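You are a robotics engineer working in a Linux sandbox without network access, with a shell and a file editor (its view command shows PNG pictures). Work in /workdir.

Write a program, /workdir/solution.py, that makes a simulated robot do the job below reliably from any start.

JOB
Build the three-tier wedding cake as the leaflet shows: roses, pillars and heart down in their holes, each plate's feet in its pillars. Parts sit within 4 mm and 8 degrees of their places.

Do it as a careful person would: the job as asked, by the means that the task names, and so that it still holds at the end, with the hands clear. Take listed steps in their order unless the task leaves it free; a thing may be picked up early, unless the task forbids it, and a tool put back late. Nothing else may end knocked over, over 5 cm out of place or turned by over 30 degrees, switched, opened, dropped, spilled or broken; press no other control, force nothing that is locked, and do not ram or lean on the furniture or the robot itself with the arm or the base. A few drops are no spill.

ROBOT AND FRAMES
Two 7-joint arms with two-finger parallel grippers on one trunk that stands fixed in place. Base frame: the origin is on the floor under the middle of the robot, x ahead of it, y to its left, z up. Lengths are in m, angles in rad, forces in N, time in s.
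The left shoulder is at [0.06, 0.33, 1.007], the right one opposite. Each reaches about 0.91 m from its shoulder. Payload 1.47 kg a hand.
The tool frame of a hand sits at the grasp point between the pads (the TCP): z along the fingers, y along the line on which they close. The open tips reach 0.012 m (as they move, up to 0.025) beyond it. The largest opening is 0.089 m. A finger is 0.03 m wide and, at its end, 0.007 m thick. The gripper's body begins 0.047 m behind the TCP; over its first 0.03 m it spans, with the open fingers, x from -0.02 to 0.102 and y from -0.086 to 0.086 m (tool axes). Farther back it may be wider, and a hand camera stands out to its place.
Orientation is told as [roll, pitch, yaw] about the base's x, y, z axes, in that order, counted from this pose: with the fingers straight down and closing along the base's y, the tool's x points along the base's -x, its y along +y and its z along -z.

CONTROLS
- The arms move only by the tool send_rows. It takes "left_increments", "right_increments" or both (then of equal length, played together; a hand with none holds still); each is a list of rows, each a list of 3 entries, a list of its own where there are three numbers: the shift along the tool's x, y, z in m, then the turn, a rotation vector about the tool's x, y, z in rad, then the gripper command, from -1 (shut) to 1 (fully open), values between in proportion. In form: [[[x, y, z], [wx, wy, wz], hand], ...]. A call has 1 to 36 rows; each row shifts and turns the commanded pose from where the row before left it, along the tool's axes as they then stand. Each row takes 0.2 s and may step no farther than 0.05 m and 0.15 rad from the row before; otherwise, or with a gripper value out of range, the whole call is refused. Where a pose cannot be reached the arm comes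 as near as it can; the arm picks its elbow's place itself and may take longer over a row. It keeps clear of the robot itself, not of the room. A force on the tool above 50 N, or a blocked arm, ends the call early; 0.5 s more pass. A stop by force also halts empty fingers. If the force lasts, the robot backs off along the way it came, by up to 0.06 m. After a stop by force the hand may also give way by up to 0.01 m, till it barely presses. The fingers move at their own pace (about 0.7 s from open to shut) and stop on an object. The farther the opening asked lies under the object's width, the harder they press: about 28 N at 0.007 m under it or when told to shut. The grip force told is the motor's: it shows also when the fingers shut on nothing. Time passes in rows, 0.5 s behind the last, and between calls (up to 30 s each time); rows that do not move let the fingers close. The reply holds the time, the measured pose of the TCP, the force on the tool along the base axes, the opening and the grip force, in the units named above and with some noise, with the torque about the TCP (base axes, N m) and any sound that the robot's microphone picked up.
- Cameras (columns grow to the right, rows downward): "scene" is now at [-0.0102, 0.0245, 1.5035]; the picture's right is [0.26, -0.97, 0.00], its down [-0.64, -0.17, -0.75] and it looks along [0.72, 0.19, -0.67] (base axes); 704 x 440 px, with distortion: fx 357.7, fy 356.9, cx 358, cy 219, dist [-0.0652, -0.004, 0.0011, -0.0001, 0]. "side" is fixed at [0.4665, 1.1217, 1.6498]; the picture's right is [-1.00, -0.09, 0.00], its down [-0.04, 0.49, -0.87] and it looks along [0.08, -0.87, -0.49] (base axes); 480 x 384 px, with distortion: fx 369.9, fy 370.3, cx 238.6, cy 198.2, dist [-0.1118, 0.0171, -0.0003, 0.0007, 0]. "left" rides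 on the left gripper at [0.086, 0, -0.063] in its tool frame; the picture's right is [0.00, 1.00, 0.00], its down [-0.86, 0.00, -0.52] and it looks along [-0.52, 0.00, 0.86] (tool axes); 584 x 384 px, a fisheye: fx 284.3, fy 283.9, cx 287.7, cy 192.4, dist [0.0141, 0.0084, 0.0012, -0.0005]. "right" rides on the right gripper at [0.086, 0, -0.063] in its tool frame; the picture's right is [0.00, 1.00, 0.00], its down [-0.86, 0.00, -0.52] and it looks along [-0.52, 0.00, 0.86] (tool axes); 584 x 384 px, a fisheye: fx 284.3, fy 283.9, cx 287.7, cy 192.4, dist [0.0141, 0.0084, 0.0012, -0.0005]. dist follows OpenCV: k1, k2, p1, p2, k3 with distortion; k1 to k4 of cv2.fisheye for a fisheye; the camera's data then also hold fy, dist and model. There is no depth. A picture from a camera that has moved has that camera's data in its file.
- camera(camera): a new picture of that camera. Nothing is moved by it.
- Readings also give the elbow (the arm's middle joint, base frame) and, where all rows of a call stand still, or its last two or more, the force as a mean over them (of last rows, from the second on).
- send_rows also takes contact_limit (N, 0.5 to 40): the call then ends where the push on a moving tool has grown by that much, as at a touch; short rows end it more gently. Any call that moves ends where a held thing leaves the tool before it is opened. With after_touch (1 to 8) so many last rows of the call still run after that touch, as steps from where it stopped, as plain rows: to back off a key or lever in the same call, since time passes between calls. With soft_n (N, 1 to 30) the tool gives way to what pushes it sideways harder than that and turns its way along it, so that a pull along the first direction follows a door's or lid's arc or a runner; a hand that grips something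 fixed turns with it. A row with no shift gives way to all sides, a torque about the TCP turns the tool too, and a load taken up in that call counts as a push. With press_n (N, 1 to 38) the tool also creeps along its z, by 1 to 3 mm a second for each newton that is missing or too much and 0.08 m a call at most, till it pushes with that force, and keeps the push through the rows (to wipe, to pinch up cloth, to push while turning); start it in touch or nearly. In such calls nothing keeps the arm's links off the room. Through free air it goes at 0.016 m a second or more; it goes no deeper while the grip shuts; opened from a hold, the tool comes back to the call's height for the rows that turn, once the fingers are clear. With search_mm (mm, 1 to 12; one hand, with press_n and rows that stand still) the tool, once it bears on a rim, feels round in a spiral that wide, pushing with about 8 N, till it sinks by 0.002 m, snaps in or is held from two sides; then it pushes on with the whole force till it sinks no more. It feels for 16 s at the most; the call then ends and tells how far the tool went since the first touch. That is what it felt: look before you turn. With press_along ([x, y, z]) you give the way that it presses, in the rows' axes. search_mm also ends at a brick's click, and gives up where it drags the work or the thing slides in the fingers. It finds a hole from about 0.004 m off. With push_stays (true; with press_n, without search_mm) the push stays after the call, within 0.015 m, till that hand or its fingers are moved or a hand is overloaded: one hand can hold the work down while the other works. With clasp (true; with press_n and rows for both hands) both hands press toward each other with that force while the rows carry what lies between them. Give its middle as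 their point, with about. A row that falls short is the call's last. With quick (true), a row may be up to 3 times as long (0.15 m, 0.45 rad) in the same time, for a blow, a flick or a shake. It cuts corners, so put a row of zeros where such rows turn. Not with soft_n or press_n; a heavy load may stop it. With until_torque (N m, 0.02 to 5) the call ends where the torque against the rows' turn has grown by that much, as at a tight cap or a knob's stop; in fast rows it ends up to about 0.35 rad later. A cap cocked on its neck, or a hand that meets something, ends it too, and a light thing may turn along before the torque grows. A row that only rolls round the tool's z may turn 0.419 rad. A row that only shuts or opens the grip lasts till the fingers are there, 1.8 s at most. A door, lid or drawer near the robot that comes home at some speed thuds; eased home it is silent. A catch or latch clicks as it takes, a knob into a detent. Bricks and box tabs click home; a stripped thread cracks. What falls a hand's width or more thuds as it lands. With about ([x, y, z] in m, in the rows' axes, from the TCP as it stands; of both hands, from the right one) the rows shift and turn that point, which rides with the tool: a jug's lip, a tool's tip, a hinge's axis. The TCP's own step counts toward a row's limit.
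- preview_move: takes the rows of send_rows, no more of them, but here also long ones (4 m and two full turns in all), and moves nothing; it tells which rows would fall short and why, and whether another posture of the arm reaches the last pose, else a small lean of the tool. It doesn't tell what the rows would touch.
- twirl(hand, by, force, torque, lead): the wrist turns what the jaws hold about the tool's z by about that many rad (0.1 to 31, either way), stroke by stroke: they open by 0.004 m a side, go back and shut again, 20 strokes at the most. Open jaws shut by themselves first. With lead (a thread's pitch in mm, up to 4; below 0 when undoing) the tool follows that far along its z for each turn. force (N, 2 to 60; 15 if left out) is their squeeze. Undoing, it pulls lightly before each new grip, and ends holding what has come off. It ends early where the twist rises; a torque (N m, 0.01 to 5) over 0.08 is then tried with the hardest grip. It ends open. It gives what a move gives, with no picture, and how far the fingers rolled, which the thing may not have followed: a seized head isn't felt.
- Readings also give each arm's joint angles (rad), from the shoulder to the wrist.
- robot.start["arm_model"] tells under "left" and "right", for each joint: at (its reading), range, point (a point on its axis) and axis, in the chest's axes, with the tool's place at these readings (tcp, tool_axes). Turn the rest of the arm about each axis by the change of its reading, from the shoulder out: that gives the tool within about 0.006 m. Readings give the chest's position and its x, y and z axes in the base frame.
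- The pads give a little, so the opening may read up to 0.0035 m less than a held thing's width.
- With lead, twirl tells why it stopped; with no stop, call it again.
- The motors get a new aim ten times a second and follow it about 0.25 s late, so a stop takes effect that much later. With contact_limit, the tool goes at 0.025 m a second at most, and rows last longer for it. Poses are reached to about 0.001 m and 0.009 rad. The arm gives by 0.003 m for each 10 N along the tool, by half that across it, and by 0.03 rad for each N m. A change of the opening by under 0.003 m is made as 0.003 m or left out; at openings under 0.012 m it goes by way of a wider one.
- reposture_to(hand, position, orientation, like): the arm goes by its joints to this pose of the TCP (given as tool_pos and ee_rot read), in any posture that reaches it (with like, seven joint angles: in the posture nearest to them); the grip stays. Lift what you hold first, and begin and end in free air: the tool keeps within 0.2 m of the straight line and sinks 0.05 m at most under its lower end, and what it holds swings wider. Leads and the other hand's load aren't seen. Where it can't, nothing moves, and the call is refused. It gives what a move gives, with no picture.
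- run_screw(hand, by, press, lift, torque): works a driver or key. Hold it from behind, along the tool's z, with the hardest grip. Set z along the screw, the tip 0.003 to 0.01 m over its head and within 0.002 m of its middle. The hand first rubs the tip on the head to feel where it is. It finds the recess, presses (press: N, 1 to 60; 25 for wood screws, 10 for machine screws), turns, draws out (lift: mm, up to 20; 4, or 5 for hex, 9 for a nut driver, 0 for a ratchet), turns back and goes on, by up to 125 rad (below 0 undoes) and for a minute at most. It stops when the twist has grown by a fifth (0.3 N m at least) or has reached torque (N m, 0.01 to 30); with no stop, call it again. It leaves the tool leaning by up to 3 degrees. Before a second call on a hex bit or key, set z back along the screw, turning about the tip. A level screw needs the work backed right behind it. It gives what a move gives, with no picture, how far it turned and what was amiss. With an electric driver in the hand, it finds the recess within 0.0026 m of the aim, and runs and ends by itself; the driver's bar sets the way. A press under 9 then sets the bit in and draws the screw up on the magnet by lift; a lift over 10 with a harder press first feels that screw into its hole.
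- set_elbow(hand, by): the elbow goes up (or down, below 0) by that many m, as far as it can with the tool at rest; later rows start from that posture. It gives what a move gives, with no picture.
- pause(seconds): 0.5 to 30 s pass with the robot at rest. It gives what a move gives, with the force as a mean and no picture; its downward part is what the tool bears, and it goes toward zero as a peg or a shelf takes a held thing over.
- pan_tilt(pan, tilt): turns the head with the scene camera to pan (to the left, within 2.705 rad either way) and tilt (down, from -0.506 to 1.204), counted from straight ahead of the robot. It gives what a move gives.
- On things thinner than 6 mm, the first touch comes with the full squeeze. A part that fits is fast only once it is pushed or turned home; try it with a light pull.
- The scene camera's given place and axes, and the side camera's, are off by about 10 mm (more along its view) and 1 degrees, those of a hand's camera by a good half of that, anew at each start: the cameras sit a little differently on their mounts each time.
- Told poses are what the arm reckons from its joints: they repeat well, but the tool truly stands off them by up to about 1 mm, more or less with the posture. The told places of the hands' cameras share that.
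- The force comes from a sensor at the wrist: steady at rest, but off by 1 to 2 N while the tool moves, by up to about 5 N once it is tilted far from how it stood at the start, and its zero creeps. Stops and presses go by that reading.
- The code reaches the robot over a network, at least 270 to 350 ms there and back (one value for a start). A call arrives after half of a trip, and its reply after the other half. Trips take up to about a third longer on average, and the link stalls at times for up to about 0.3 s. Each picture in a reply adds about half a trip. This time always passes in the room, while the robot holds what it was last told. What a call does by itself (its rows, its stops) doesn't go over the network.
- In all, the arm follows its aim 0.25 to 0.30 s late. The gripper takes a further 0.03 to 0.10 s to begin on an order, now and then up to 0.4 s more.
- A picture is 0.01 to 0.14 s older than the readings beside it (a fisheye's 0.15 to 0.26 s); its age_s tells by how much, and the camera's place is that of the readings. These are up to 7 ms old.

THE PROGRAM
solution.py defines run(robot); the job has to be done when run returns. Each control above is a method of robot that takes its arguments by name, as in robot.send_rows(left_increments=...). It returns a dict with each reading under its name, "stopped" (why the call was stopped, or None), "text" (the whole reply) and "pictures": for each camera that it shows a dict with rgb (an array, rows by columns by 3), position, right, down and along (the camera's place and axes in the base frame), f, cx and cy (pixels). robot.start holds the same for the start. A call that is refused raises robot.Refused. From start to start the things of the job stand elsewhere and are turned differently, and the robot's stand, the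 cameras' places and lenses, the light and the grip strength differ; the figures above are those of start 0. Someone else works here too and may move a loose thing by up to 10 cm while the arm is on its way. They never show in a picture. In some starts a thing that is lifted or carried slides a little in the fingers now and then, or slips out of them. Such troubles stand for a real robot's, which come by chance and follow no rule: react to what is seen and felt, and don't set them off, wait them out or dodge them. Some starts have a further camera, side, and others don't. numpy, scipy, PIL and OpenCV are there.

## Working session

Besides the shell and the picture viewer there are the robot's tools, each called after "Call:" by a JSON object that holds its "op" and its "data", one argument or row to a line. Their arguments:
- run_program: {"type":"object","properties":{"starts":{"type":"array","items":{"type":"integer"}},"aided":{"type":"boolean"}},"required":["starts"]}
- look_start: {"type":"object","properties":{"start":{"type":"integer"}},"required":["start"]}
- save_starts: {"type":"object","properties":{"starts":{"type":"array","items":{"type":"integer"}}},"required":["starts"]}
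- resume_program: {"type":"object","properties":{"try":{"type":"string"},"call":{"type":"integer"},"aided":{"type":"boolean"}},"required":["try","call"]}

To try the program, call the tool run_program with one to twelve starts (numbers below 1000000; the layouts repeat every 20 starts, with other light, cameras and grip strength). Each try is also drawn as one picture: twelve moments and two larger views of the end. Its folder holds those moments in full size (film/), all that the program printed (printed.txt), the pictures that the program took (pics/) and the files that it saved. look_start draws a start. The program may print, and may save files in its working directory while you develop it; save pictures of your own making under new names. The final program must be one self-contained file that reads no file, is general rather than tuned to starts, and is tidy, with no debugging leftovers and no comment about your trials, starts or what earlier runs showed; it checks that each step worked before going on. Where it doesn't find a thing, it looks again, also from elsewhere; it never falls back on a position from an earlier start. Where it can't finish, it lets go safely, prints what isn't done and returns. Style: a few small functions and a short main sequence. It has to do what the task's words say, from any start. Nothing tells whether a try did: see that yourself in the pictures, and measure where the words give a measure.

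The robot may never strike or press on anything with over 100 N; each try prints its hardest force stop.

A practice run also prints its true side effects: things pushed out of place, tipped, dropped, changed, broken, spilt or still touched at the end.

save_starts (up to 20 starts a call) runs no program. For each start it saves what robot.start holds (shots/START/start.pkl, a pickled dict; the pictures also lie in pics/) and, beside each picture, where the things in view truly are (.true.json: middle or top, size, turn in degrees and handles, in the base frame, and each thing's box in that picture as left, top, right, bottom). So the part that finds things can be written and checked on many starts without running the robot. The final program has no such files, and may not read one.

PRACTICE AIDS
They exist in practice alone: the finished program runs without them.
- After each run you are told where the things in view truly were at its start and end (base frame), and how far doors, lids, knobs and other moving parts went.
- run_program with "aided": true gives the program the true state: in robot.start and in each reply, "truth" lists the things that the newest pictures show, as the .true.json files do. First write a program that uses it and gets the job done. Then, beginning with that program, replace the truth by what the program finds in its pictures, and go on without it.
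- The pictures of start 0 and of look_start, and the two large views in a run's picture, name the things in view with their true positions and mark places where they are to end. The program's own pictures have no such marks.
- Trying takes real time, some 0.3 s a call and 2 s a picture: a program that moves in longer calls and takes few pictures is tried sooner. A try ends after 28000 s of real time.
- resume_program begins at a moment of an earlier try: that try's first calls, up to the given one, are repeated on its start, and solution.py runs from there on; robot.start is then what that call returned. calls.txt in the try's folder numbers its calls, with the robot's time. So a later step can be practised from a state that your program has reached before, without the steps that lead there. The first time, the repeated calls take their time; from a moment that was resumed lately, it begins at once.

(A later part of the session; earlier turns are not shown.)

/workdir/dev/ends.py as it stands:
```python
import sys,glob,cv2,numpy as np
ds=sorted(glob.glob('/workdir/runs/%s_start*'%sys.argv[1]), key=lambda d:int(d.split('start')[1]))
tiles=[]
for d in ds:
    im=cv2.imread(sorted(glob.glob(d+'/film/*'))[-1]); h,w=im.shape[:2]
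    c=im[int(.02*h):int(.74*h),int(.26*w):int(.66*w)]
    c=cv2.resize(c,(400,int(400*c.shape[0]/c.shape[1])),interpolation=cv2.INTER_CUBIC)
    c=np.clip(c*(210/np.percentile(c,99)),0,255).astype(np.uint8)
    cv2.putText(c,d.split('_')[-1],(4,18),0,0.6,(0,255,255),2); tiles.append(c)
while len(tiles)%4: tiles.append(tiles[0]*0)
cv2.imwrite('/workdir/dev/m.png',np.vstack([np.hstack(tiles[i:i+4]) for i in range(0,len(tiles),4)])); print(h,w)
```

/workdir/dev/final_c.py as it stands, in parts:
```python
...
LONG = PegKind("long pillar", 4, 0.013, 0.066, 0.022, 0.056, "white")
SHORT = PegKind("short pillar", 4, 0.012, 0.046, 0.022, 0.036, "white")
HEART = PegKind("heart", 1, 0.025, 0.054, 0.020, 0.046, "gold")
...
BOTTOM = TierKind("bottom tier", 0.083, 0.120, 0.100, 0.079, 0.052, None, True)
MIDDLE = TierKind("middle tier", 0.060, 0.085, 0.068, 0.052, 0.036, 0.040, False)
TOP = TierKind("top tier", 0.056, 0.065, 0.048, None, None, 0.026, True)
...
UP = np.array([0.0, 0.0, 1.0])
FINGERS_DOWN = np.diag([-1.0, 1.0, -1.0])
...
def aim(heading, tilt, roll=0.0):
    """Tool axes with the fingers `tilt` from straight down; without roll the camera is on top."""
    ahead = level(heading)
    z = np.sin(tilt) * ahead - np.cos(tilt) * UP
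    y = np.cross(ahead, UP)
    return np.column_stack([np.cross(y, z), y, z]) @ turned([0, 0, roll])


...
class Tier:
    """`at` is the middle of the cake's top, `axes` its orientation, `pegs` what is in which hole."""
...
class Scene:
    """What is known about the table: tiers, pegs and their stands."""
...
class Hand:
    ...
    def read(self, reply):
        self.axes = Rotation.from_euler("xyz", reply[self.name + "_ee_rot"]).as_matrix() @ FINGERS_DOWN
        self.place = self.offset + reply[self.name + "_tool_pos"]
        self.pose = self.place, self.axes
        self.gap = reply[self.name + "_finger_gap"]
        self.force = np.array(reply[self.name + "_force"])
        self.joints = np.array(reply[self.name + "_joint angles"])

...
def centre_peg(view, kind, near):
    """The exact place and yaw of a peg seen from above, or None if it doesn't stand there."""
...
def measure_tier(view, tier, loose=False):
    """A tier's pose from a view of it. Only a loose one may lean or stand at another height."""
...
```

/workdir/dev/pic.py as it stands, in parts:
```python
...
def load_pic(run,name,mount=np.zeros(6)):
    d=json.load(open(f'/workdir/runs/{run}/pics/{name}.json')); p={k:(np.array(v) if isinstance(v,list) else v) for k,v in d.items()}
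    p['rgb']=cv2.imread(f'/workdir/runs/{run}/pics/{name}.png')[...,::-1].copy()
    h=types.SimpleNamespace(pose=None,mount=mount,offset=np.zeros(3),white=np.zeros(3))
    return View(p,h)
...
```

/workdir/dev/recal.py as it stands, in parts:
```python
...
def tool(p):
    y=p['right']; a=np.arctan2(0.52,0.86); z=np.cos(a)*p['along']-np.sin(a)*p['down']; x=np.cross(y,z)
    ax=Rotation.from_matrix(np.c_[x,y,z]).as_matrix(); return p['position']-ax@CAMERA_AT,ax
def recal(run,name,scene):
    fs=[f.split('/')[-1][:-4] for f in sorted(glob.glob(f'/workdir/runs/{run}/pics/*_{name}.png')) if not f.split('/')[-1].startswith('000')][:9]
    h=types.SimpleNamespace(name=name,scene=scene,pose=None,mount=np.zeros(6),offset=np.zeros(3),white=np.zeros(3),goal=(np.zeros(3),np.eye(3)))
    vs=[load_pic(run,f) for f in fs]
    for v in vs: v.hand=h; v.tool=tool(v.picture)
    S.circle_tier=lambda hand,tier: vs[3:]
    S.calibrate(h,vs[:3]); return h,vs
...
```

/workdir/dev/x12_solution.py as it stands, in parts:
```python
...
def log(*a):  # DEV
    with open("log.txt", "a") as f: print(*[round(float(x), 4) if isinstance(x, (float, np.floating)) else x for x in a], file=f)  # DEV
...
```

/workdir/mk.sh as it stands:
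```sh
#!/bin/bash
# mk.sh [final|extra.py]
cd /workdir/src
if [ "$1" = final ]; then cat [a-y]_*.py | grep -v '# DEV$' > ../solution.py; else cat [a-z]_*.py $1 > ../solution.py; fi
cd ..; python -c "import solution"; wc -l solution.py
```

View /workdir/dev/m.png

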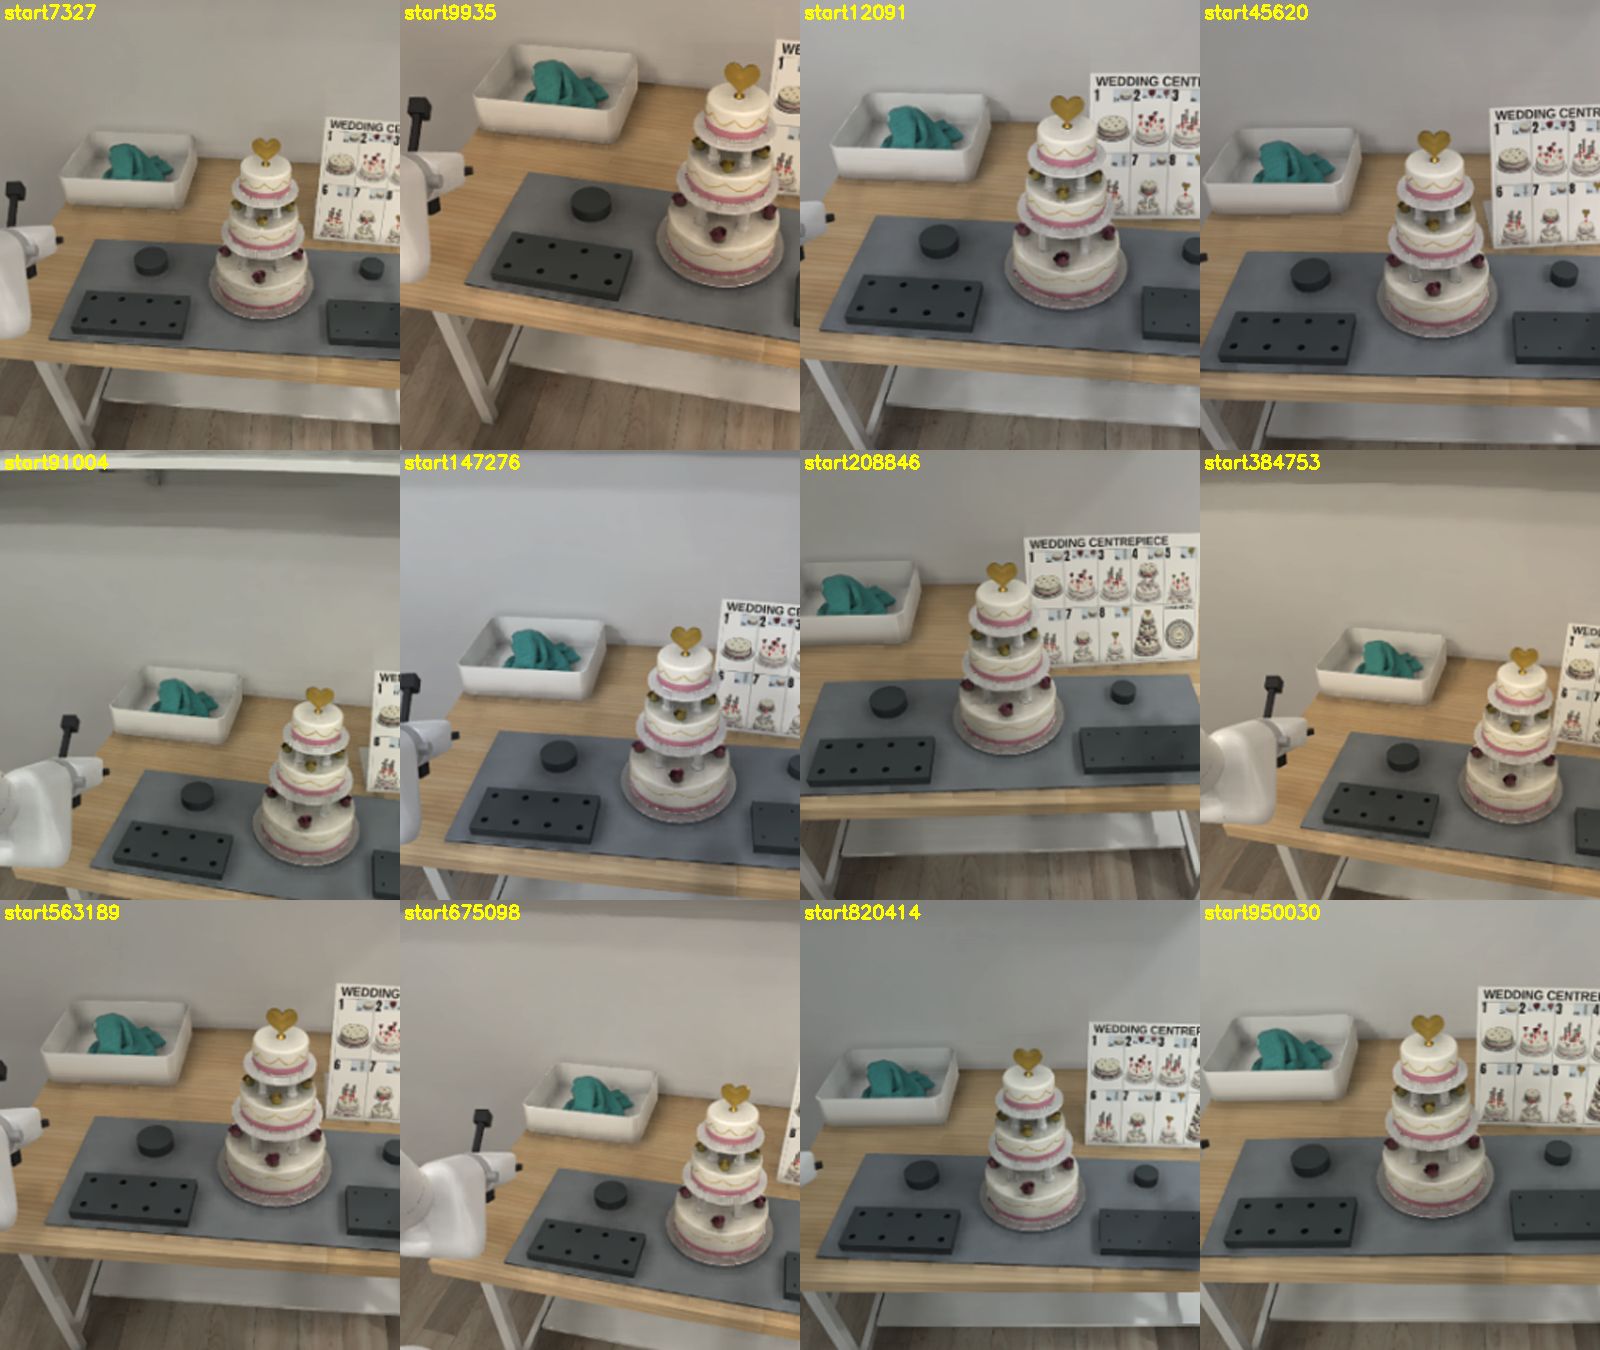

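```bash
cd /workdir; cat > src/x17.py <<'EOF'
_run = run
def run(robot):
    camera, last = robot.camera, {}
    def spy(**kw):
        r = camera(**kw)
        for t in r.get("truth", []):
            if "pillar" in t["name"] or "heart" in t["name"] or "top" in t["name"]:
                key = (t["name"], tuple(np.round(t["centre"], 2)), t["yaw"], t.get("tilt"))
                if key not in last:
                    last[key] = 1; log("TRUE", t["name"], t["centre"], "yaw", t["yaw"], "tilt", t.get("tilt"))
        return r
    robot.camera = spy
    _run(robot)
    robot.camera(camera="scene")
EOF
./mk.sh x17.py; cat > dev/endcheck.py <<'EOF'
import sys; sys.path.insert(0,'/workdir/dev')
from recal import *
from multiprocessing import Pool
S.log=lambda *a:0
def last(run,h):
    f=sorted(glob.glob(f'/workdir/runs/{run}/pics/*_{h.name}.png'))[-1].split('/')[-1][:-4]
    v=load_pic(run,f); v.hand=h; v.tool=tool(v.picture); return v
def job(run):
    sc=Scene(); L,_=recal(run,'left',sc); R,_=recal(run,'right',sc); b=sc.tiers[BOTTOM]
    goal=Tier(TOP,b.at+(LONG.height+MIDDLE.height+SHORT.height+TOP.height)*UP,b.yaw)
    t=measure_tier(last(run,L),goal); p,y=centre_peg(last(run,R),HEART,goal.at)
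    return '%-16s top off %s mm, turn %.1f | heart off %s mm, turn %.1f'%(run,((t.at-goal.at)[:2]*1e3).round(1),np.degrees(t.yaw-b.yaw),((p-goal.at)[:2]*1e3).round(1),np.degrees(y-b.yaw))
if __name__=='__main__':
    print('\n'.join(Pool(2).map(job,[d.split('/')[-1] for d in sorted(glob.glob('/workdir/runs/%s_*'%sys.argv[1]))])))
EOF
python dev/endcheck.py 062
```

```text
1384 solution.py
062_start12091   top off [-0.1  1.3] mm, turn -0.4 | heart off [1.3 0.1] mm, turn -0.0
062_start147276  top off [ 0.4 -2.5] mm, turn 0.3 | heart off [ 1.9 -3.2] mm, turn 0.1
062_start208846  top off [-0.1 -0.3] mm, turn 0.3 | heart off [ 2.2 -1.7] mm, turn 0.0
062_start384753  top off [-1.5  0.1] mm, turn -0.1 | heart off [-0.1 -1. ] mm, turn -0.5
062_start45620   top off [-0.4 -1.5] mm, turn 0.6 | heart off [ 0.7 -3.4] mm, turn 0.6
062_start563189  top off [-0.6 -0.5] mm, turn -0.3 | heart off [ 0.8 -2.3] mm, turn -0.4
062_start675098  top off [-0.5 -0.2] mm, turn -0.7 | heart off [ 1.3 -0.1] mm, turn -0.2
062_start7327    top off [-0.7 -0.9] mm, turn 0.1 | heart off [ 0.3 -1.5] mm, turn 0.6
062_start820414  top off [-1.3  0.2] mm, turn -0.4 | heart off [-0. -1.] mm, turn -0.2
062_start91004   top off [-0.3 -0.6] mm, turn 0.1 | heart off [ 0.9 -1.7] mm, turn 0.2
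062_start950030  top off [-0.8  0.7] mm, turn 0.1 | heart off [ 1.  -0.8] mm, turn -0.1
062_start9935    top off [-1.7  1.4] mm, turn -0.4 | heart off [0.1 0.8] mm, turn -0.2
```

Call:
{"op": "run_program", "data": {
  "starts": [208846,384753],
  "aided": true
}}

```text
start 208846: the program ran to its end; ended at 815 s after 468 calls; force stops 0; side effects: none; picture: runs/063_start208846/film.png
truly, at the start (base frame, m): bottom cake tier middle [0.777, 0.03, 0.779], turned -89.0 degrees; pink sugar rose middle [0.631, -0.376, 0.762], turned -89.0 degrees; pink sugar rose middle [0.631, -0.316, 0.762], turned -89.0 degrees; pink sugar rose middle [0.63, -0.256, 0.762], turned -89.0 degrees; pink sugar rose middle [0.63, -0.196, 0.762], turned -89.0 degrees; large red sugar rose middle [0.629, -0.136, 0.765], turned -89.0 degrees; long pillar middle [0.681, 0.205, 0.783], turned -89.0 degrees; long pillar middle [0.68, 0.267, 0.783], turned -89.0 degrees; long pillar middle [0.68, 0.329, 0.783], turned -89.0 degrees; long pillar middle [0.679, 0.391, 0.783], turned -89.0 degrees; middle cake tier middle [0.82, 0.296, 0.79], turned -89.0 degrees; small yellow sugar rose middle [0.701, -0.375, 0.76], turned -89.0 degrees; small yellow sugar rose middle [0.701, -0.315, 0.76], turned -89.0 degrees; small yellow sugar rose middle [0.7, -0.255, 0.76], turned -89.0 degrees; small yellow sugar rose middle [0.7, -0.195, 0.76], turned -89.0 degrees; short pillar middle [0.616, 0.204, 0.773], turned -89.0 degrees
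truly, at the end (base frame, m): bottom cake tier middle [0.777, 0.03, 0.779], turned -89.0 degrees; pink sugar rose middle [0.698, 0.03, 0.822], turned -90.0 degrees; pink sugar rose middle [0.779, -0.049, 0.822], turned -91.0 degrees; pink sugar rose middle [0.777, 0.11, 0.822], turned -90.0 degrees; pink sugar rose middle [0.857, 0.031, 0.822], turned -89.0 degrees; large red sugar rose middle [0.778, 0.03, 0.825], turned -89.0 degrees; long pillar middle [0.815, -0.007, 0.843], turned -89.0 degrees; long pillar middle [0.814, 0.068, 0.843], turned -89.0 degrees; long pillar middle [0.742, -0.007, 0.843], turned -83.0 degrees; long pillar middle [0.74, 0.067, 0.843], turned -89.0 degrees; middle cake tier middle [0.778, 0.03, 0.913], turned -89.0 degrees; small yellow sugar rose middle [0.726, 0.028, 0.945], turned -90.0 degrees; small yellow sugar rose middle [0.779, -0.023, 0.945], turned -90.0 degrees; small yellow sugar rose middle [0.777, 0.082, 0.945], turned -89.0 degrees; short pillar middle [0.804, 0.004, 0.958], turned -89.0 degrees; short pillar middle [0.804, 0.055, 0.958], turned -88.0 degrees
The cake is built.

start 384753: the program ran to its end; ended at 826 s after 467 calls; force stops 0; side effects: none; picture: runs/063_start384753/film.png
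truly, at the start (base frame, m): bottom cake tier middle [0.78, 0.03, 0.779], turned -89.0 degrees; pink sugar rose middle [0.638, -0.378, 0.762], turned -89.0 degrees; pink sugar rose middle [0.637, -0.318, 0.762], turned -89.0 degrees; pink sugar rose middle [0.636, -0.258, 0.762], turned -89.0 degrees; pink sugar rose middle [0.634, -0.198, 0.762], turned -89.0 degrees; large red sugar rose middle [0.633, -0.138, 0.765], turned -89.0 degrees; long pillar middle [0.681, 0.203, 0.783], turned -89.0 degrees; long pillar middle [0.68, 0.265, 0.783], turned -89.0 degrees; long pillar middle [0.679, 0.327, 0.783], turned -89.0 degrees; long pillar middle [0.678, 0.389, 0.783], turned -89.0 degrees; middle cake tier middle [0.82, 0.296, 0.79], turned -89.0 degrees; small yellow sugar rose middle [0.708, -0.377, 0.76], turned -89.0 degrees; small yellow sugar rose middle [0.707, -0.317, 0.76], turned -89.0 degrees; small yellow sugar rose middle [0.706, -0.257, 0.76], turned -89.0 degrees; small yellow sugar rose middle [0.704, -0.197, 0.76], turned -89.0 degrees; short pillar middle [0.616, 0.202, 0.773], turned -89.0 degrees
truly, at the end (base frame, m): bottom cake tier middle [0.78, 0.03, 0.779], turned -89.0 degrees; pink sugar rose middle [0.701, 0.029, 0.822], turned -91.0 degrees; pink sugar rose middle [0.782, -0.049, 0.822], turned -92.0 degrees; pink sugar rose middle [0.778, 0.109, 0.822], turned -92.0 degrees; pink sugar rose middle [0.859, 0.032, 0.822], turned -88.0 degrees; large red sugar rose middle [0.78, 0.03, 0.825], turned -88.0 degrees; long pillar middle [0.818, -0.007, 0.843], turned -89.0 degrees; long pillar middle [0.816, 0.067, 0.843], turned -89.0 degrees; long pillar middle [0.744, -0.008, 0.843], turned -89.0 degrees; long pillar middle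 [0.743, 0.066, 0.843], turned -89.0 degrees; middle cake tier middle [0.781, 0.03, 0.913], turned -89.0 degrees; small yellow sugar rose middle [0.728, 0.03, 0.945], turned -95.0 degrees; small yellow sugar rose middle [0.782, -0.021, 0.945], turned -89.0 degrees; small yellow sugar rose middle [0.78, 0.082, 0.945], turned -89.0 degrees; short pillar middle [0.807, 0.005, 0.958], turned -90.0 degrees; short pillar middle [0.806, 0.056, 0.958], turned -88.0 degrees
The cake is built.
```

```bash
cd /workdir; for s in 208846 384753; do echo == $s; python - $s <<'EOF'
import sys,re
L=open(f'/workdir/runs/063_start{sys.argv[1]}/log.txt').read().split('\n')
on=False
for l in L:
    if l.startswith('==='): on=True; print(l[:60]) if 'rose' not in l else None
    if on and l.startswith('TRUE') and (abs(float(re.search(r'yaw (\S+)',l)[1])+89)>2 or 'top' in l or 'heart' in l): print('  ',l)
EOF
done; cp dev/final_c.py solution.py; md5sum solution.py
```

```text
== 208846
=== peg long pillar [0.682  0.204  0.7609] -> [ 0.8155 -0.00
=== peg long pillar [0.682  0.267  0.7609] -> [0.8149 0.0674
=== peg long pillar [0.6805 0.3285 0.7609] -> [ 0.7419 -0.00
   TRUE long pillar [0.741, -0.006, 0.843] yaw -83.0 tilt 0
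=== peg long pillar [0.6805 0.39   0.7609] -> [0.7413 0.0669
=== tier middle tier
=== peg short pillar [0.616  0.204  0.7609] -> [0.8042 0.004
=== peg short pillar [0.616  0.2655 0.7609] -> [0.8036 0.055
=== peg short pillar [0.616  0.3285 0.7609] -> [0.7533 0.004
=== peg short pillar [0.6145 0.39   0.7609] -> [0.7527 0.055
=== tier top tier
=== peg heart [ 0.6985 -0.1365  0.7609] -> [0.7765 0.03   1.
== 384753
=== peg long pillar [0.6835 0.2025 0.7614] -> [ 0.8193 -0.00
=== peg long pillar [0.682  0.264  0.7614] -> [0.8178 0.0672
=== peg long pillar [0.6805 0.327  0.7614] -> [ 0.7457 -0.00
=== peg long pillar [0.679  0.3885 0.7614] -> [0.7443 0.0657
=== tier middle tier
=== peg short pillar [0.6175 0.2025 0.7614] -> [0.807  0.005
=== peg short pillar [0.6175 0.264  0.7614] -> [0.8063 0.056
=== peg short pillar [0.616  0.3255 0.7614] -> [0.7561 0.004
=== peg short pillar [0.6145 0.387  0.7614] -> [0.7554 0.055
=== tier top tier
=== peg heart [ 0.703  -0.138   0.7614] -> [0.7819 0.0297 1.
370e00a2d2fa36467f5d4ae2a41d680f  solution.py
```

```bash
cd /workdir; tail -n1 runs/062_start147276/calls.txt runs/062_start45620/calls.txt; cat > solution.py <<'EOF'
def run(robot):
    seen = {}
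    for tilt in (0.3, 0.15, 0.05, -0.03, -0.1, -0.17, -0.25):
        robot.pan_tilt(pan=0.0, tilt=tilt)
        for t in robot.camera(camera="scene").get("truth", []):
            if "rose" not in t["name"] and "long" not in t["name"]:
                seen[t["name"], tuple(t["centre"])] = t["yaw"], t.get("tilt")
    for k, v in seen.items():
        print(k, v)
EOF
```

```text
==> runs/062_start147276/calls.txt <==
436 778.8 s send_rows

==> runs/062_start45620/calls.txt <==
428 805.9 s send_rows
```

Call:
{"op": "resume_program", "data": {
  "try": "062_start147276",
  "call": 437,
  "aided": true
}}

```text
refused: call: 1 to 436 in that try
```

Call:
{"op": "resume_program", "data": {
  "try": "062_start45620",
  "call": 428,
  "aided": true
}}

```text
start 45620: the program ran to its end; ended at 820 s after 14 calls; force stops 0; side effects: none; picture: runs/064_start45620/film.png
truly, at the start (base frame, m): bottom cake tier middle [0.777, 0.056, 0.779], turned -90.0 degrees; pink sugar rose middle [0.626, -0.348, 0.762], turned -90.0 degrees; pink sugar rose middle [0.626, -0.288, 0.762], turned -90.0 degrees; pink sugar rose middle [0.626, -0.228, 0.762], turned -90.0 degrees; pink sugar rose middle [0.627, -0.168, 0.762], turned -90.0 degrees; large red sugar rose middle [0.627, -0.108, 0.765], turned -90.0 degrees; long pillar middle [0.683, 0.232, 0.783], turned -90.0 degrees; long pillar middle [0.683, 0.294, 0.783], turned -90.0 degrees; long pillar middle [0.683, 0.356, 0.783], turned -90.0 degrees; long pillar middle [0.683, 0.418, 0.783], turned -90.0 degrees; middle cake tier middle [0.823, 0.321, 0.79], turned -90.0 degrees; small yellow sugar rose middle [0.696, -0.348, 0.76], turned -90.0 degrees; small yellow sugar rose middle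 [0.696, -0.288, 0.76], turned -90.0 degrees; small yellow sugar rose middle [0.696, -0.228, 0.76], turned -90.0 degrees; small yellow sugar rose middle [0.697, -0.168, 0.76], turned -90.0 degrees; short pillar middle [0.618, 0.232, 0.773], turned -90.0 degrees
truly, at the end (base frame, m): bottom cake tier middle [0.777, 0.056, 0.779], turned -90.0 degrees; pink sugar rose middle [0.699, 0.056, 0.822], turned -90.0 degrees; pink sugar rose middle [0.777, -0.023, 0.822], turned -91.0 degrees; pink sugar rose middle [0.778, 0.135, 0.822], turned -91.0 degrees; pink sugar rose middle [0.857, 0.057, 0.822], turned -90.0 degrees; large red sugar rose middle [0.777, 0.057, 0.825], turned -90.0 degrees; long pillar middle [0.814, 0.019, 0.843], turned -90.0 degrees; long pillar middle [0.814, 0.093, 0.843], turned -90.0 degrees; long pillar middle [0.741, 0.019, 0.843], turned -91.0 degrees; long pillar middle [0.741, 0.093, 0.843], turned -90.0 degrees; middle cake tier middle [0.777, 0.055, 0.913], turned -90.0 degrees; small yellow sugar rose middle [0.726, 0.056, 0.945], turned -91.0 degrees; small yellow sugar rose middle [0.777, 0.003, 0.945], turned -90.0 degrees; small yellow sugar rose middle [0.778, 0.107, 0.945], turned -90.0 degrees; small yellow sugar rose middle [0.83, 0.055, 0.945], turned -90.0 degrees; short pillar middle [0.803, 0.029, 0.958], turned -92.0 degrees
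('bottom cake tier', (0.777, 0.056, 0.779)) (-90.0, 0)
('middle cake tier', (0.777, 0.055, 0.913)) (-90.0, 0)
('short pillar', (0.803, 0.029, 0.958)) (-92.0, 0)
```

```bash
cd /workdir; cp dev/final_c.py solution.py; md5sum solution.py runs/062_start45620/solution.py
```

```text
370e00a2d2fa36467f5d4ae2a41d680f  solution.py
370e00a2d2fa36467f5d4ae2a41d680f  runs/062_start45620/solution.py
```

```bash
cd /workdir; ls runs/064_start45620 runs/064_start45620/pics | head -30; grep -rn "truth" src/x*.py | head; { cat dev/final_c.py; cat <<'EOF'


def run(robot):
    import json
    start = robot.start
    if "arm_model" not in start:
        import pickle
        start = {**pickle.loads(bytes.fromhex(MODEL)), **start}
    def show(tag, r):
        T = r.get("truth", [])
        print(tag, len(T), [(t["name"], t["centre"], t["yaw"], t.get("tilt")) for t in T if not any(w in t["name"] for w in ("rose", "pillar", "middle", "bottom"))])
    for tilt in (0.12, 0.04, -0.04):
        robot.pan_tilt(pan=0.0, tilt=tilt); show(tilt, robot.camera(camera="scene"))
    for hand, side in (("left", 1), ("right", -1)):
        for pitch in (5, 17, 29):
            axes = aim(radians(-40) * side, radians(90 + pitch + 31))
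            angles = Rotation.from_matrix(axes @ FINGERS_DOWN).as_euler("xyz")
            try:
                robot.reposture_to(hand=hand, position=[0.62, 0.25 * side, 1.17], orientation=angles.tolist())
            except robot.Refused as e:
                print(hand, pitch, "refused", str(e)[:80]); continue
            show((hand, pitch), robot.camera(camera=hand))
    show("scene", robot.camera(camera="scene"))
EOF
} | sed '/if "arm_model" not in start/,+2d' > solution.py; python -c "import solution"
```

```text
runs/064_start45620:
calls.txt
film
film.png
pics
printed.txt
solution.py

runs/064_start45620/pics:
483_scene.json
483_scene.png
485_scene.json
485_scene.png
487_scene.json
487_scene.png
489_scene.json
489_scene.png
491_scene.json
491_scene.png
493_scene.json
493_scene.png
495_scene.json
495_scene.png
src/x1.py:6:    for t in reply.get("truth") or []:
src/x13.py:5:    for t in hand.robot.camera(camera="scene").get("truth", []):
src/x17.py:6:        for t in r.get("truth", []):
src/x2.py:2:def truth(hand):
src/x2.py:5:    t = [t for t in reply["truth"] if t["name"].startswith("middle")][0]
src/x2.py:14:    c, t = truth(hand)
src/x2.py:22:        c, t = truth(hand)
src/x3.py:4:def truth(hand, label):
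src/x3.py:7:    t = [t for t in reply["truth"] if t["name"].startswith("middle")]
src/x3.py:9:        t = [t for t in hand.robot.camera(camera="scene")["truth"] if t["name"].startswith("middle")]
```

Call:
{"op": "resume_program", "data": {
  "try": "062_start45620",
  "call": 428,
  "aided": true
}}

```text
start 45620: the program ran to its end; ended at 836 s after 19 calls; force stops 0; side effects: none; picture: runs/065_start45620/film.png
truly, at the start (base frame, m): bottom cake tier middle [0.777, 0.056, 0.779], turned -90.0 degrees; pink sugar rose middle [0.626, -0.348, 0.762], turned -90.0 degrees; pink sugar rose middle [0.626, -0.288, 0.762], turned -90.0 degrees; pink sugar rose middle [0.626, -0.228, 0.762], turned -90.0 degrees; pink sugar rose middle [0.627, -0.168, 0.762], turned -90.0 degrees; large red sugar rose middle [0.627, -0.108, 0.765], turned -90.0 degrees; long pillar middle [0.683, 0.232, 0.783], turned -90.0 degrees; long pillar middle [0.683, 0.294, 0.783], turned -90.0 degrees; long pillar middle [0.683, 0.356, 0.783], turned -90.0 degrees; long pillar middle [0.683, 0.418, 0.783], turned -90.0 degrees; middle cake tier middle [0.823, 0.321, 0.79], turned -90.0 degrees; small yellow sugar rose middle [0.696, -0.348, 0.76], turned -90.0 degrees; small yellow sugar rose middle [0.696, -0.288, 0.76], turned -90.0 degrees; small yellow sugar rose middle [0.696, -0.228, 0.76], turned -90.0 degrees; small yellow sugar rose middle [0.697, -0.168, 0.76], turned -90.0 degrees; short pillar middle [0.618, 0.232, 0.773], turned -90.0 degrees
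truly, at the end (base frame, m): bottom cake tier middle [0.777, 0.056, 0.779], turned -90.0 degrees; pink sugar rose middle [0.699, 0.056, 0.822], turned -90.0 degrees; pink sugar rose middle [0.778, 0.135, 0.822], turned -91.0 degrees; pink sugar rose middle [0.857, 0.057, 0.822], turned -90.0 degrees; large red sugar rose middle [0.777, 0.057, 0.825], turned -90.0 degrees; long pillar middle [0.814, 0.093, 0.843], turned -90.0 degrees; long pillar middle [0.741, 0.093, 0.843], turned -90.0 degrees; middle cake tier middle [0.777, 0.055, 0.913], turned -90.0 degrees; small yellow sugar rose middle [0.726, 0.056, 0.945], turned -91.0 degrees; small yellow sugar rose middle [0.778, 0.107, 0.945], turned -90.0 degrees; small yellow sugar rose middle [0.83, 0.055, 0.945], turned -90.0 degrees; short pillar middle [0.804, 0.08, 0.958], turned -89.0 degrees; short pillar middle [0.753, 0.08, 0.958], turned -90.0 degrees; top cake tier middle [0.778, 0.054, 1.015], turned -90.0 degrees; gold heart topper middle [0.778, 0.054, 1.062], turned -90.0 degrees
0.12 16 []
0.04 16 []
-0.04 16 []
('left', 5) 16 []
('left', 17) 16 []
('left', 29) 16 []
('right', 5) 16 []
('right', 17) 15 [('top cake tier', [0.778, 0.054, 1.015], -90.0, 0), ('gold heart topper', [0.778, 0.054, 1.062], -90.0, 0)]
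('right', 29) 15 [('top cake tier', [0.778, 0.054, 1.015], -90.0, 0), ('gold heart topper', [0.778, 0.054, 1.062], -90.0, 0)]
scene 15 [('top cake tier', [0.778, 0.054, 1.015], -90.0, 0), ('gold heart topper', [0.778, 0.054, 1.062], -90.0, 0)]
```

```bash
cd /workdir; cp solution.py dev/peek.py; cp dev/final_c.py solution.py; md5sum solution.py
```

```text
370e00a2d2fa36467f5d4ae2a41d680f  solution.py
```

```bash
cd /workdir; cp dev/peek.py solution.py
```

```text
(no output)
```

Call:
{"op": "resume_program", "data": {
  "try": "062_start147276",
  "call": 436,
  "aided": true
}}

```text
start 147276: the program ran to its end; ended at 805 s after 19 calls; force stops 0; side effects: none; picture: runs/066_start147276/film.png
truly, at the start (base frame, m): bottom cake tier middle [0.786, 0.042, 0.779], turned -90.0 degrees; pink sugar rose middle [0.639, -0.364, 0.762], turned -90.0 degrees; pink sugar rose middle [0.639, -0.304, 0.762], turned -90.0 degrees; pink sugar rose middle [0.638, -0.244, 0.762], turned -90.0 degrees; pink sugar rose middle [0.638, -0.184, 0.762], turned -90.0 degrees; large red sugar rose middle [0.637, -0.124, 0.765], turned -90.0 degrees; long pillar middle [0.689, 0.216, 0.783], turned -90.0 degrees; long pillar middle [0.689, 0.278, 0.783], turned -90.0 degrees; long pillar middle [0.688, 0.34, 0.783], turned -90.0 degrees; long pillar middle [0.688, 0.402, 0.783], turned -90.0 degrees; middle cake tier middle [0.829, 0.308, 0.79], turned -90.0 degrees; small yellow sugar rose middle [0.709, -0.363, 0.76], turned -90.0 degrees; small yellow sugar rose middle [0.709, -0.303, 0.76], turned -90.0 degrees; small yellow sugar rose middle [0.708, -0.243, 0.76], turned -90.0 degrees; small yellow sugar rose middle [0.708, -0.183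, 0.76], turned -90.0 degrees; short pillar middle [0.624, 0.216, 0.773], turned -90.0 degrees
truly, at the end (base frame, m): bottom cake tier middle [0.786, 0.042, 0.779], turned -89.0 degrees; pink sugar rose middle [0.707, 0.042, 0.822], turned -90.0 degrees; pink sugar rose middle [0.787, -0.037, 0.822], turned -91.0 degrees; pink sugar rose middle [0.785, 0.122, 0.822], turned -90.0 degrees; pink sugar rose middle [0.865, 0.043, 0.822], turned -90.0 degrees; large red sugar rose middle [0.786, 0.042, 0.825], turned -89.0 degrees; long pillar middle [0.823, 0.005, 0.843], turned -90.0 degrees; long pillar middle [0.823, 0.079, 0.843], turned -91.0 degrees; long pillar middle [0.75, 0.005, 0.843], turned -89.0 degrees; long pillar middle [0.749, 0.078, 0.843], turned -89.0 degrees; middle cake tier middle [0.787, 0.041, 0.913], turned -89.0 degrees; small yellow sugar rose middle [0.787, -0.011, 0.945], turned -94.0 degrees; short pillar middle [0.813, 0.015, 0.958], turned -90.0 degrees; short pillar middle [0.812, 0.066, 0.958], turned -87.0 degrees; short pillar middle [0.762, 0.015, 0.958], turned -90.0 degrees; short pillar middle [0.762, 0.066, 0.958], turned -90.0 degrees
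0.12 16 []
0.04 16 []
-0.04 16 []
('left', 5) 16 []
('left', 17) 16 []
('left', 29) 16 []
('right', 5) 16 []
('right', 17) 16 []
('right', 29) 16 []
scene 16 []
```

```bash
cd /workdir; cp dev/final_c.py solution.py; md5sum solution.py runs/062_start147276/solution.py; python -c "import solution"
```

```text
370e00a2d2fa36467f5d4ae2a41d680f  solution.py
370e00a2d2fa36467f5d4ae2a41d680f  runs/062_start147276/solution.py
```

```bash
cd /workdir; { cat dev/final_c.py; cat <<'EOF'


def run(robot):
    def show(tag, r):
        T = r.get("truth", [])
        print(tag, len(T), [(t["name"], t["centre"], t["yaw"], t.get("tilt")) for t in T if not any(w in t["name"] for w in ("rose", "pillar", "middle", "bottom"))])
    for hand, side in (("left", 1), ("right", -1)):
        angles = Rotation.from_matrix(aim(radians(40) * side, radians(140)) @ FINGERS_DOWN).as_euler("xyz")
        robot.reposture_to(hand=hand, position=[0.6, 0.55 * side, 1.25], orientation=angles.tolist())
        show(hand, robot.camera(camera=hand))
    for tilt in (0.12, 0.04, -0.04):
        robot.pan_tilt(pan=0.0, tilt=tilt); show(tilt, robot.camera(camera="scene"))
EOF
} > solution.py
```

```text
(no output)
```

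Call:
{"op": "resume_program", "data": {
  "try": "062_start147276",
  "call": 436,
  "aided": true
}}

```text
start 147276: the program ran to its end; ended at 792 s after 10 calls; force stops 0; side effects: none; picture: runs/067_start147276/film.png
truly, at the start (base frame, m): bottom cake tier middle [0.786, 0.042, 0.779], turned -90.0 degrees; pink sugar rose middle [0.639, -0.364, 0.762], turned -90.0 degrees; pink sugar rose middle [0.639, -0.304, 0.762], turned -90.0 degrees; pink sugar rose middle [0.638, -0.244, 0.762], turned -90.0 degrees; pink sugar rose middle [0.638, -0.184, 0.762], turned -90.0 degrees; large red sugar rose middle [0.637, -0.124, 0.765], turned -90.0 degrees; long pillar middle [0.689, 0.216, 0.783], turned -90.0 degrees; long pillar middle [0.689, 0.278, 0.783], turned -90.0 degrees; long pillar middle [0.688, 0.34, 0.783], turned -90.0 degrees; long pillar middle [0.688, 0.402, 0.783], turned -90.0 degrees; middle cake tier middle [0.829, 0.308, 0.79], turned -90.0 degrees; small yellow sugar rose middle [0.709, -0.363, 0.76], turned -90.0 degrees; small yellow sugar rose middle [0.709, -0.303, 0.76], turned -90.0 degrees; small yellow sugar rose middle [0.708, -0.243, 0.76], turned -90.0 degrees; small yellow sugar rose middle [0.708, -0.183, 0.76], turned -90.0 degrees; short pillar middle [0.624, 0.216, 0.773], turned -90.0 degrees
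truly, at the end (base frame, m): bottom cake tier middle [0.786, 0.042, 0.779], turned -89.0 degrees; pink sugar rose middle [0.707, 0.042, 0.822], turned -90.0 degrees; pink sugar rose middle [0.785, 0.122, 0.822], turned -90.0 degrees; pink sugar rose middle [0.865, 0.043, 0.822], turned -90.0 degrees; large red sugar rose middle [0.786, 0.042, 0.825], turned -89.0 degrees; long pillar middle [0.823, 0.079, 0.843], turned -91.0 degrees; long pillar middle [0.75, 0.005, 0.843], turned -89.0 degrees; long pillar middle [0.749, 0.078, 0.843], turned -89.0 degrees; middle cake tier middle [0.787, 0.041, 0.913], turned -89.0 degrees; small yellow sugar rose middle [0.735, 0.04, 0.945], turned -91.0 degrees; small yellow sugar rose middle [0.786, 0.093, 0.945], turned -89.0 degrees; small yellow sugar rose middle [0.839, 0.041, 0.945], turned -90.0 degrees; short pillar middle [0.812, 0.066, 0.958], turned -87.0 degrees; short pillar middle [0.762, 0.066, 0.958], turned -90.0 degrees; top cake tier middle [0.788, 0.04, 1.015], turned -89.0 degrees; gold heart topper middle [0.787, 0.04, 1.062], turned -91.0 degrees
left 16 []
right 16 []
0.12 16 []
0.04 16 [('top cake tier', [0.788, 0.04, 1.015], -89.0, 0), ('gold heart topper', [0.787, 0.04, 1.062], -91.0, 0)]
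-0.04 16 [('top cake tier', [0.788, 0.04, 1.015], -89.0, 0), ('gold heart topper', [0.787, 0.04, 1.062], -91.0, 0)]
```

```bash
cd /workdir; cp dev/final_c.py solution.py; md5sum solution.py runs/062_start147276/solution.py; python -c "import solution"
```

```text
370e00a2d2fa36467f5d4ae2a41d680f  solution.py
370e00a2d2fa36467f5d4ae2a41d680f  runs/062_start147276/solution.py
```

Call:
{"op": "run_program", "data": {
  "starts": [264805,41959]
}}

```text
start 264805: the program ran to its end; ended at 1033 s after 601 calls; force stops 0; side effects: none; picture: runs/068_start264805/film.png
truly, at the start (base frame, m): bottom cake tier middle [0.777, 0.035, 0.779], turned -90.0 degrees; pink sugar rose middle [0.627, -0.37, 0.762], turned -90.0 degrees; pink sugar rose middle [0.627, -0.31, 0.762], turned -90.0 degrees; pink sugar rose middle [0.627, -0.25, 0.762], turned -90.0 degrees; pink sugar rose middle [0.627, -0.19, 0.762], turned -90.0 degrees; large red sugar rose middle [0.627, -0.13, 0.765], turned -90.0 degrees; long pillar middle [0.682, 0.21, 0.783], turned -90.0 degrees; long pillar middle [0.682, 0.272, 0.783], turned -90.0 degrees; long pillar middle [0.682, 0.334, 0.783], turned -90.0 degrees; long pillar middle [0.682, 0.396, 0.783], turned -90.0 degrees; middle cake tier middle [0.822, 0.3, 0.79], turned -90.0 degrees; small yellow sugar rose middle [0.697, -0.37, 0.76], turned -90.0 degrees; small yellow sugar rose middle [0.697, -0.31, 0.76], turned -90.0 degrees; small yellow sugar rose middle [0.697, -0.25, 0.76], turned -90.0 degrees; small yellow sugar rose middle [0.697, -0.19, 0.76], turned -90.0 degrees; short pillar middle [0.617, 0.21, 0.773], turned -90.0 degrees
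truly, at the end (base frame, m): bottom cake tier middle [0.777, 0.035, 0.779], turned -90.0 degrees; pink sugar rose middle [0.699, 0.034, 0.822], turned -91.0 degrees; pink sugar rose middle [0.778, -0.044, 0.822], turned -91.0 degrees; pink sugar rose middle [0.778, 0.114, 0.822], turned -92.0 degrees; pink sugar rose middle [0.856, 0.035, 0.822], turned -93.0 degrees; large red sugar rose middle [0.777, 0.034, 0.825], turned -88.0 degrees; long pillar middle [0.814, -0.002, 0.843], turned -90.0 degrees; long pillar middle [0.814, 0.072, 0.843], turned -90.0 degrees; long pillar middle [0.74, -0.002, 0.843], turned -90.0 degrees; long pillar middle [0.74, 0.072, 0.843], turned -90.0 degrees; middle cake tier middle [0.778, 0.035, 0.913], turned -91.0 degrees; small yellow sugar rose middle [0.726, 0.036, 0.945], turned -92.0 degrees; small yellow sugar rose middle [0.778, -0.017, 0.945], turned -92.0 degrees; small yellow sugar rose middle [0.778, 0.087, 0.945], turned -88.0 degrees; small yellow sugar rose middle [0.83, 0.034, 0.945], turned -91.0 degrees; short pillar middle [0.803, 0.009, 0.958], turned -90.0 degrees
Trouble: the right arm did not arrive (stopped in row 6 (right hand): the held thing left the tool; the commanded pose is now the measured one)
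Trouble: the top tier lies too low for the fingers
Trouble: the top tier lies too low for the fingers
Trouble: the top tier lies too low for the fingers
Trouble: the top tier lies too low for the fingers
Trouble: the top tier lies too low for the fingers
Not in place: 1 x heart, top tier

start 41959: the program ran to its end; ended at 833 s after 451 calls; force stops 0; side effects: none; picture: runs/068_start41959/film.png
truly, at the start (base frame, m): bottom cake tier middle [0.774, 0.04, 0.779], turned -90.0 degrees; pink sugar rose middle [0.622, -0.364, 0.762], turned -90.0 degrees; pink sugar rose middle [0.622, -0.304, 0.762], turned -90.0 degrees; pink sugar rose middle [0.622, -0.244, 0.762], turned -90.0 degrees; pink sugar rose middle [0.623, -0.184, 0.762], turned -90.0 degrees; large red sugar rose middle [0.623, -0.124, 0.765], turned -90.0 degrees; long pillar middle [0.68, 0.215, 0.783], turned -90.0 degrees; long pillar middle [0.681, 0.277, 0.783], turned -90.0 degrees; long pillar middle [0.681, 0.339, 0.783], turned -90.0 degrees; long pillar middle [0.682, 0.401, 0.783], turned -90.0 degrees; middle cake tier middle [0.821, 0.304, 0.79], turned -90.0 degrees; small yellow sugar rose middle [0.692, -0.365, 0.76], turned -90.0 degrees; small yellow sugar rose middle [0.692, -0.305, 0.76], turned -90.0 degrees; small yellow sugar rose middle [0.692, -0.245, 0.76], turned -90.0 degrees; small yellow sugar rose middle [0.693, -0.185, 0.76], turned -90.0 degrees; short pillar middle [0.615, 0.216, 0.773], turned -90.0 degrees
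truly, at the end (base frame, m): bottom cake tier middle [0.774, 0.04, 0.779], turned -90.0 degrees; pink sugar rose middle [0.696, 0.041, 0.822], turned -91.0 degrees; pink sugar rose middle [0.774, -0.039, 0.822], turned -91.0 degrees; pink sugar rose middle [0.775, 0.119, 0.822], turned -91.0 degrees; pink sugar rose middle [0.853, 0.039, 0.822], turned -91.0 degrees; large red sugar rose middle [0.775, 0.04, 0.825], turned -90.0 degrees; long pillar middle [0.811, 0.003, 0.843], turned -90.0 degrees; long pillar middle [0.812, 0.076, 0.843], turned -90.0 degrees; long pillar middle [0.738, 0.003, 0.843], turned -95.0 degrees; long pillar middle [0.738, 0.077, 0.843], turned -90.0 degrees; middle cake tier middle [0.776, 0.04, 0.913], turned -90.0 degrees; small yellow sugar rose middle [0.724, 0.041, 0.945], turned -90.0 degrees; small yellow sugar rose middle [0.775, -0.012, 0.945], turned -91.0 degrees; small yellow sugar rose middle [0.776, 0.092, 0.945], turned -87.0 degrees; short pillar middle [0.801, 0.014, 0.958], turned -91.0 degrees; short pillar middle [0.802, 0.065, 0.958], turned -77.0 degrees
The cake is built.
```

```bash
cd /workdir; r=$(ls runs | tail -1 | cut -c1-3); md5sum solution.py runs/${r}_*/solution.py; python dev/ends.py $r
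```

```text
370e00a2d2fa36467f5d4ae2a41d680f  solution.py
370e00a2d2fa36467f5d4ae2a41d680f  runs/068_start264805/solution.py
370e00a2d2fa36467f5d4ae2a41d680f  runs/068_start41959/solution.py
400 640
```

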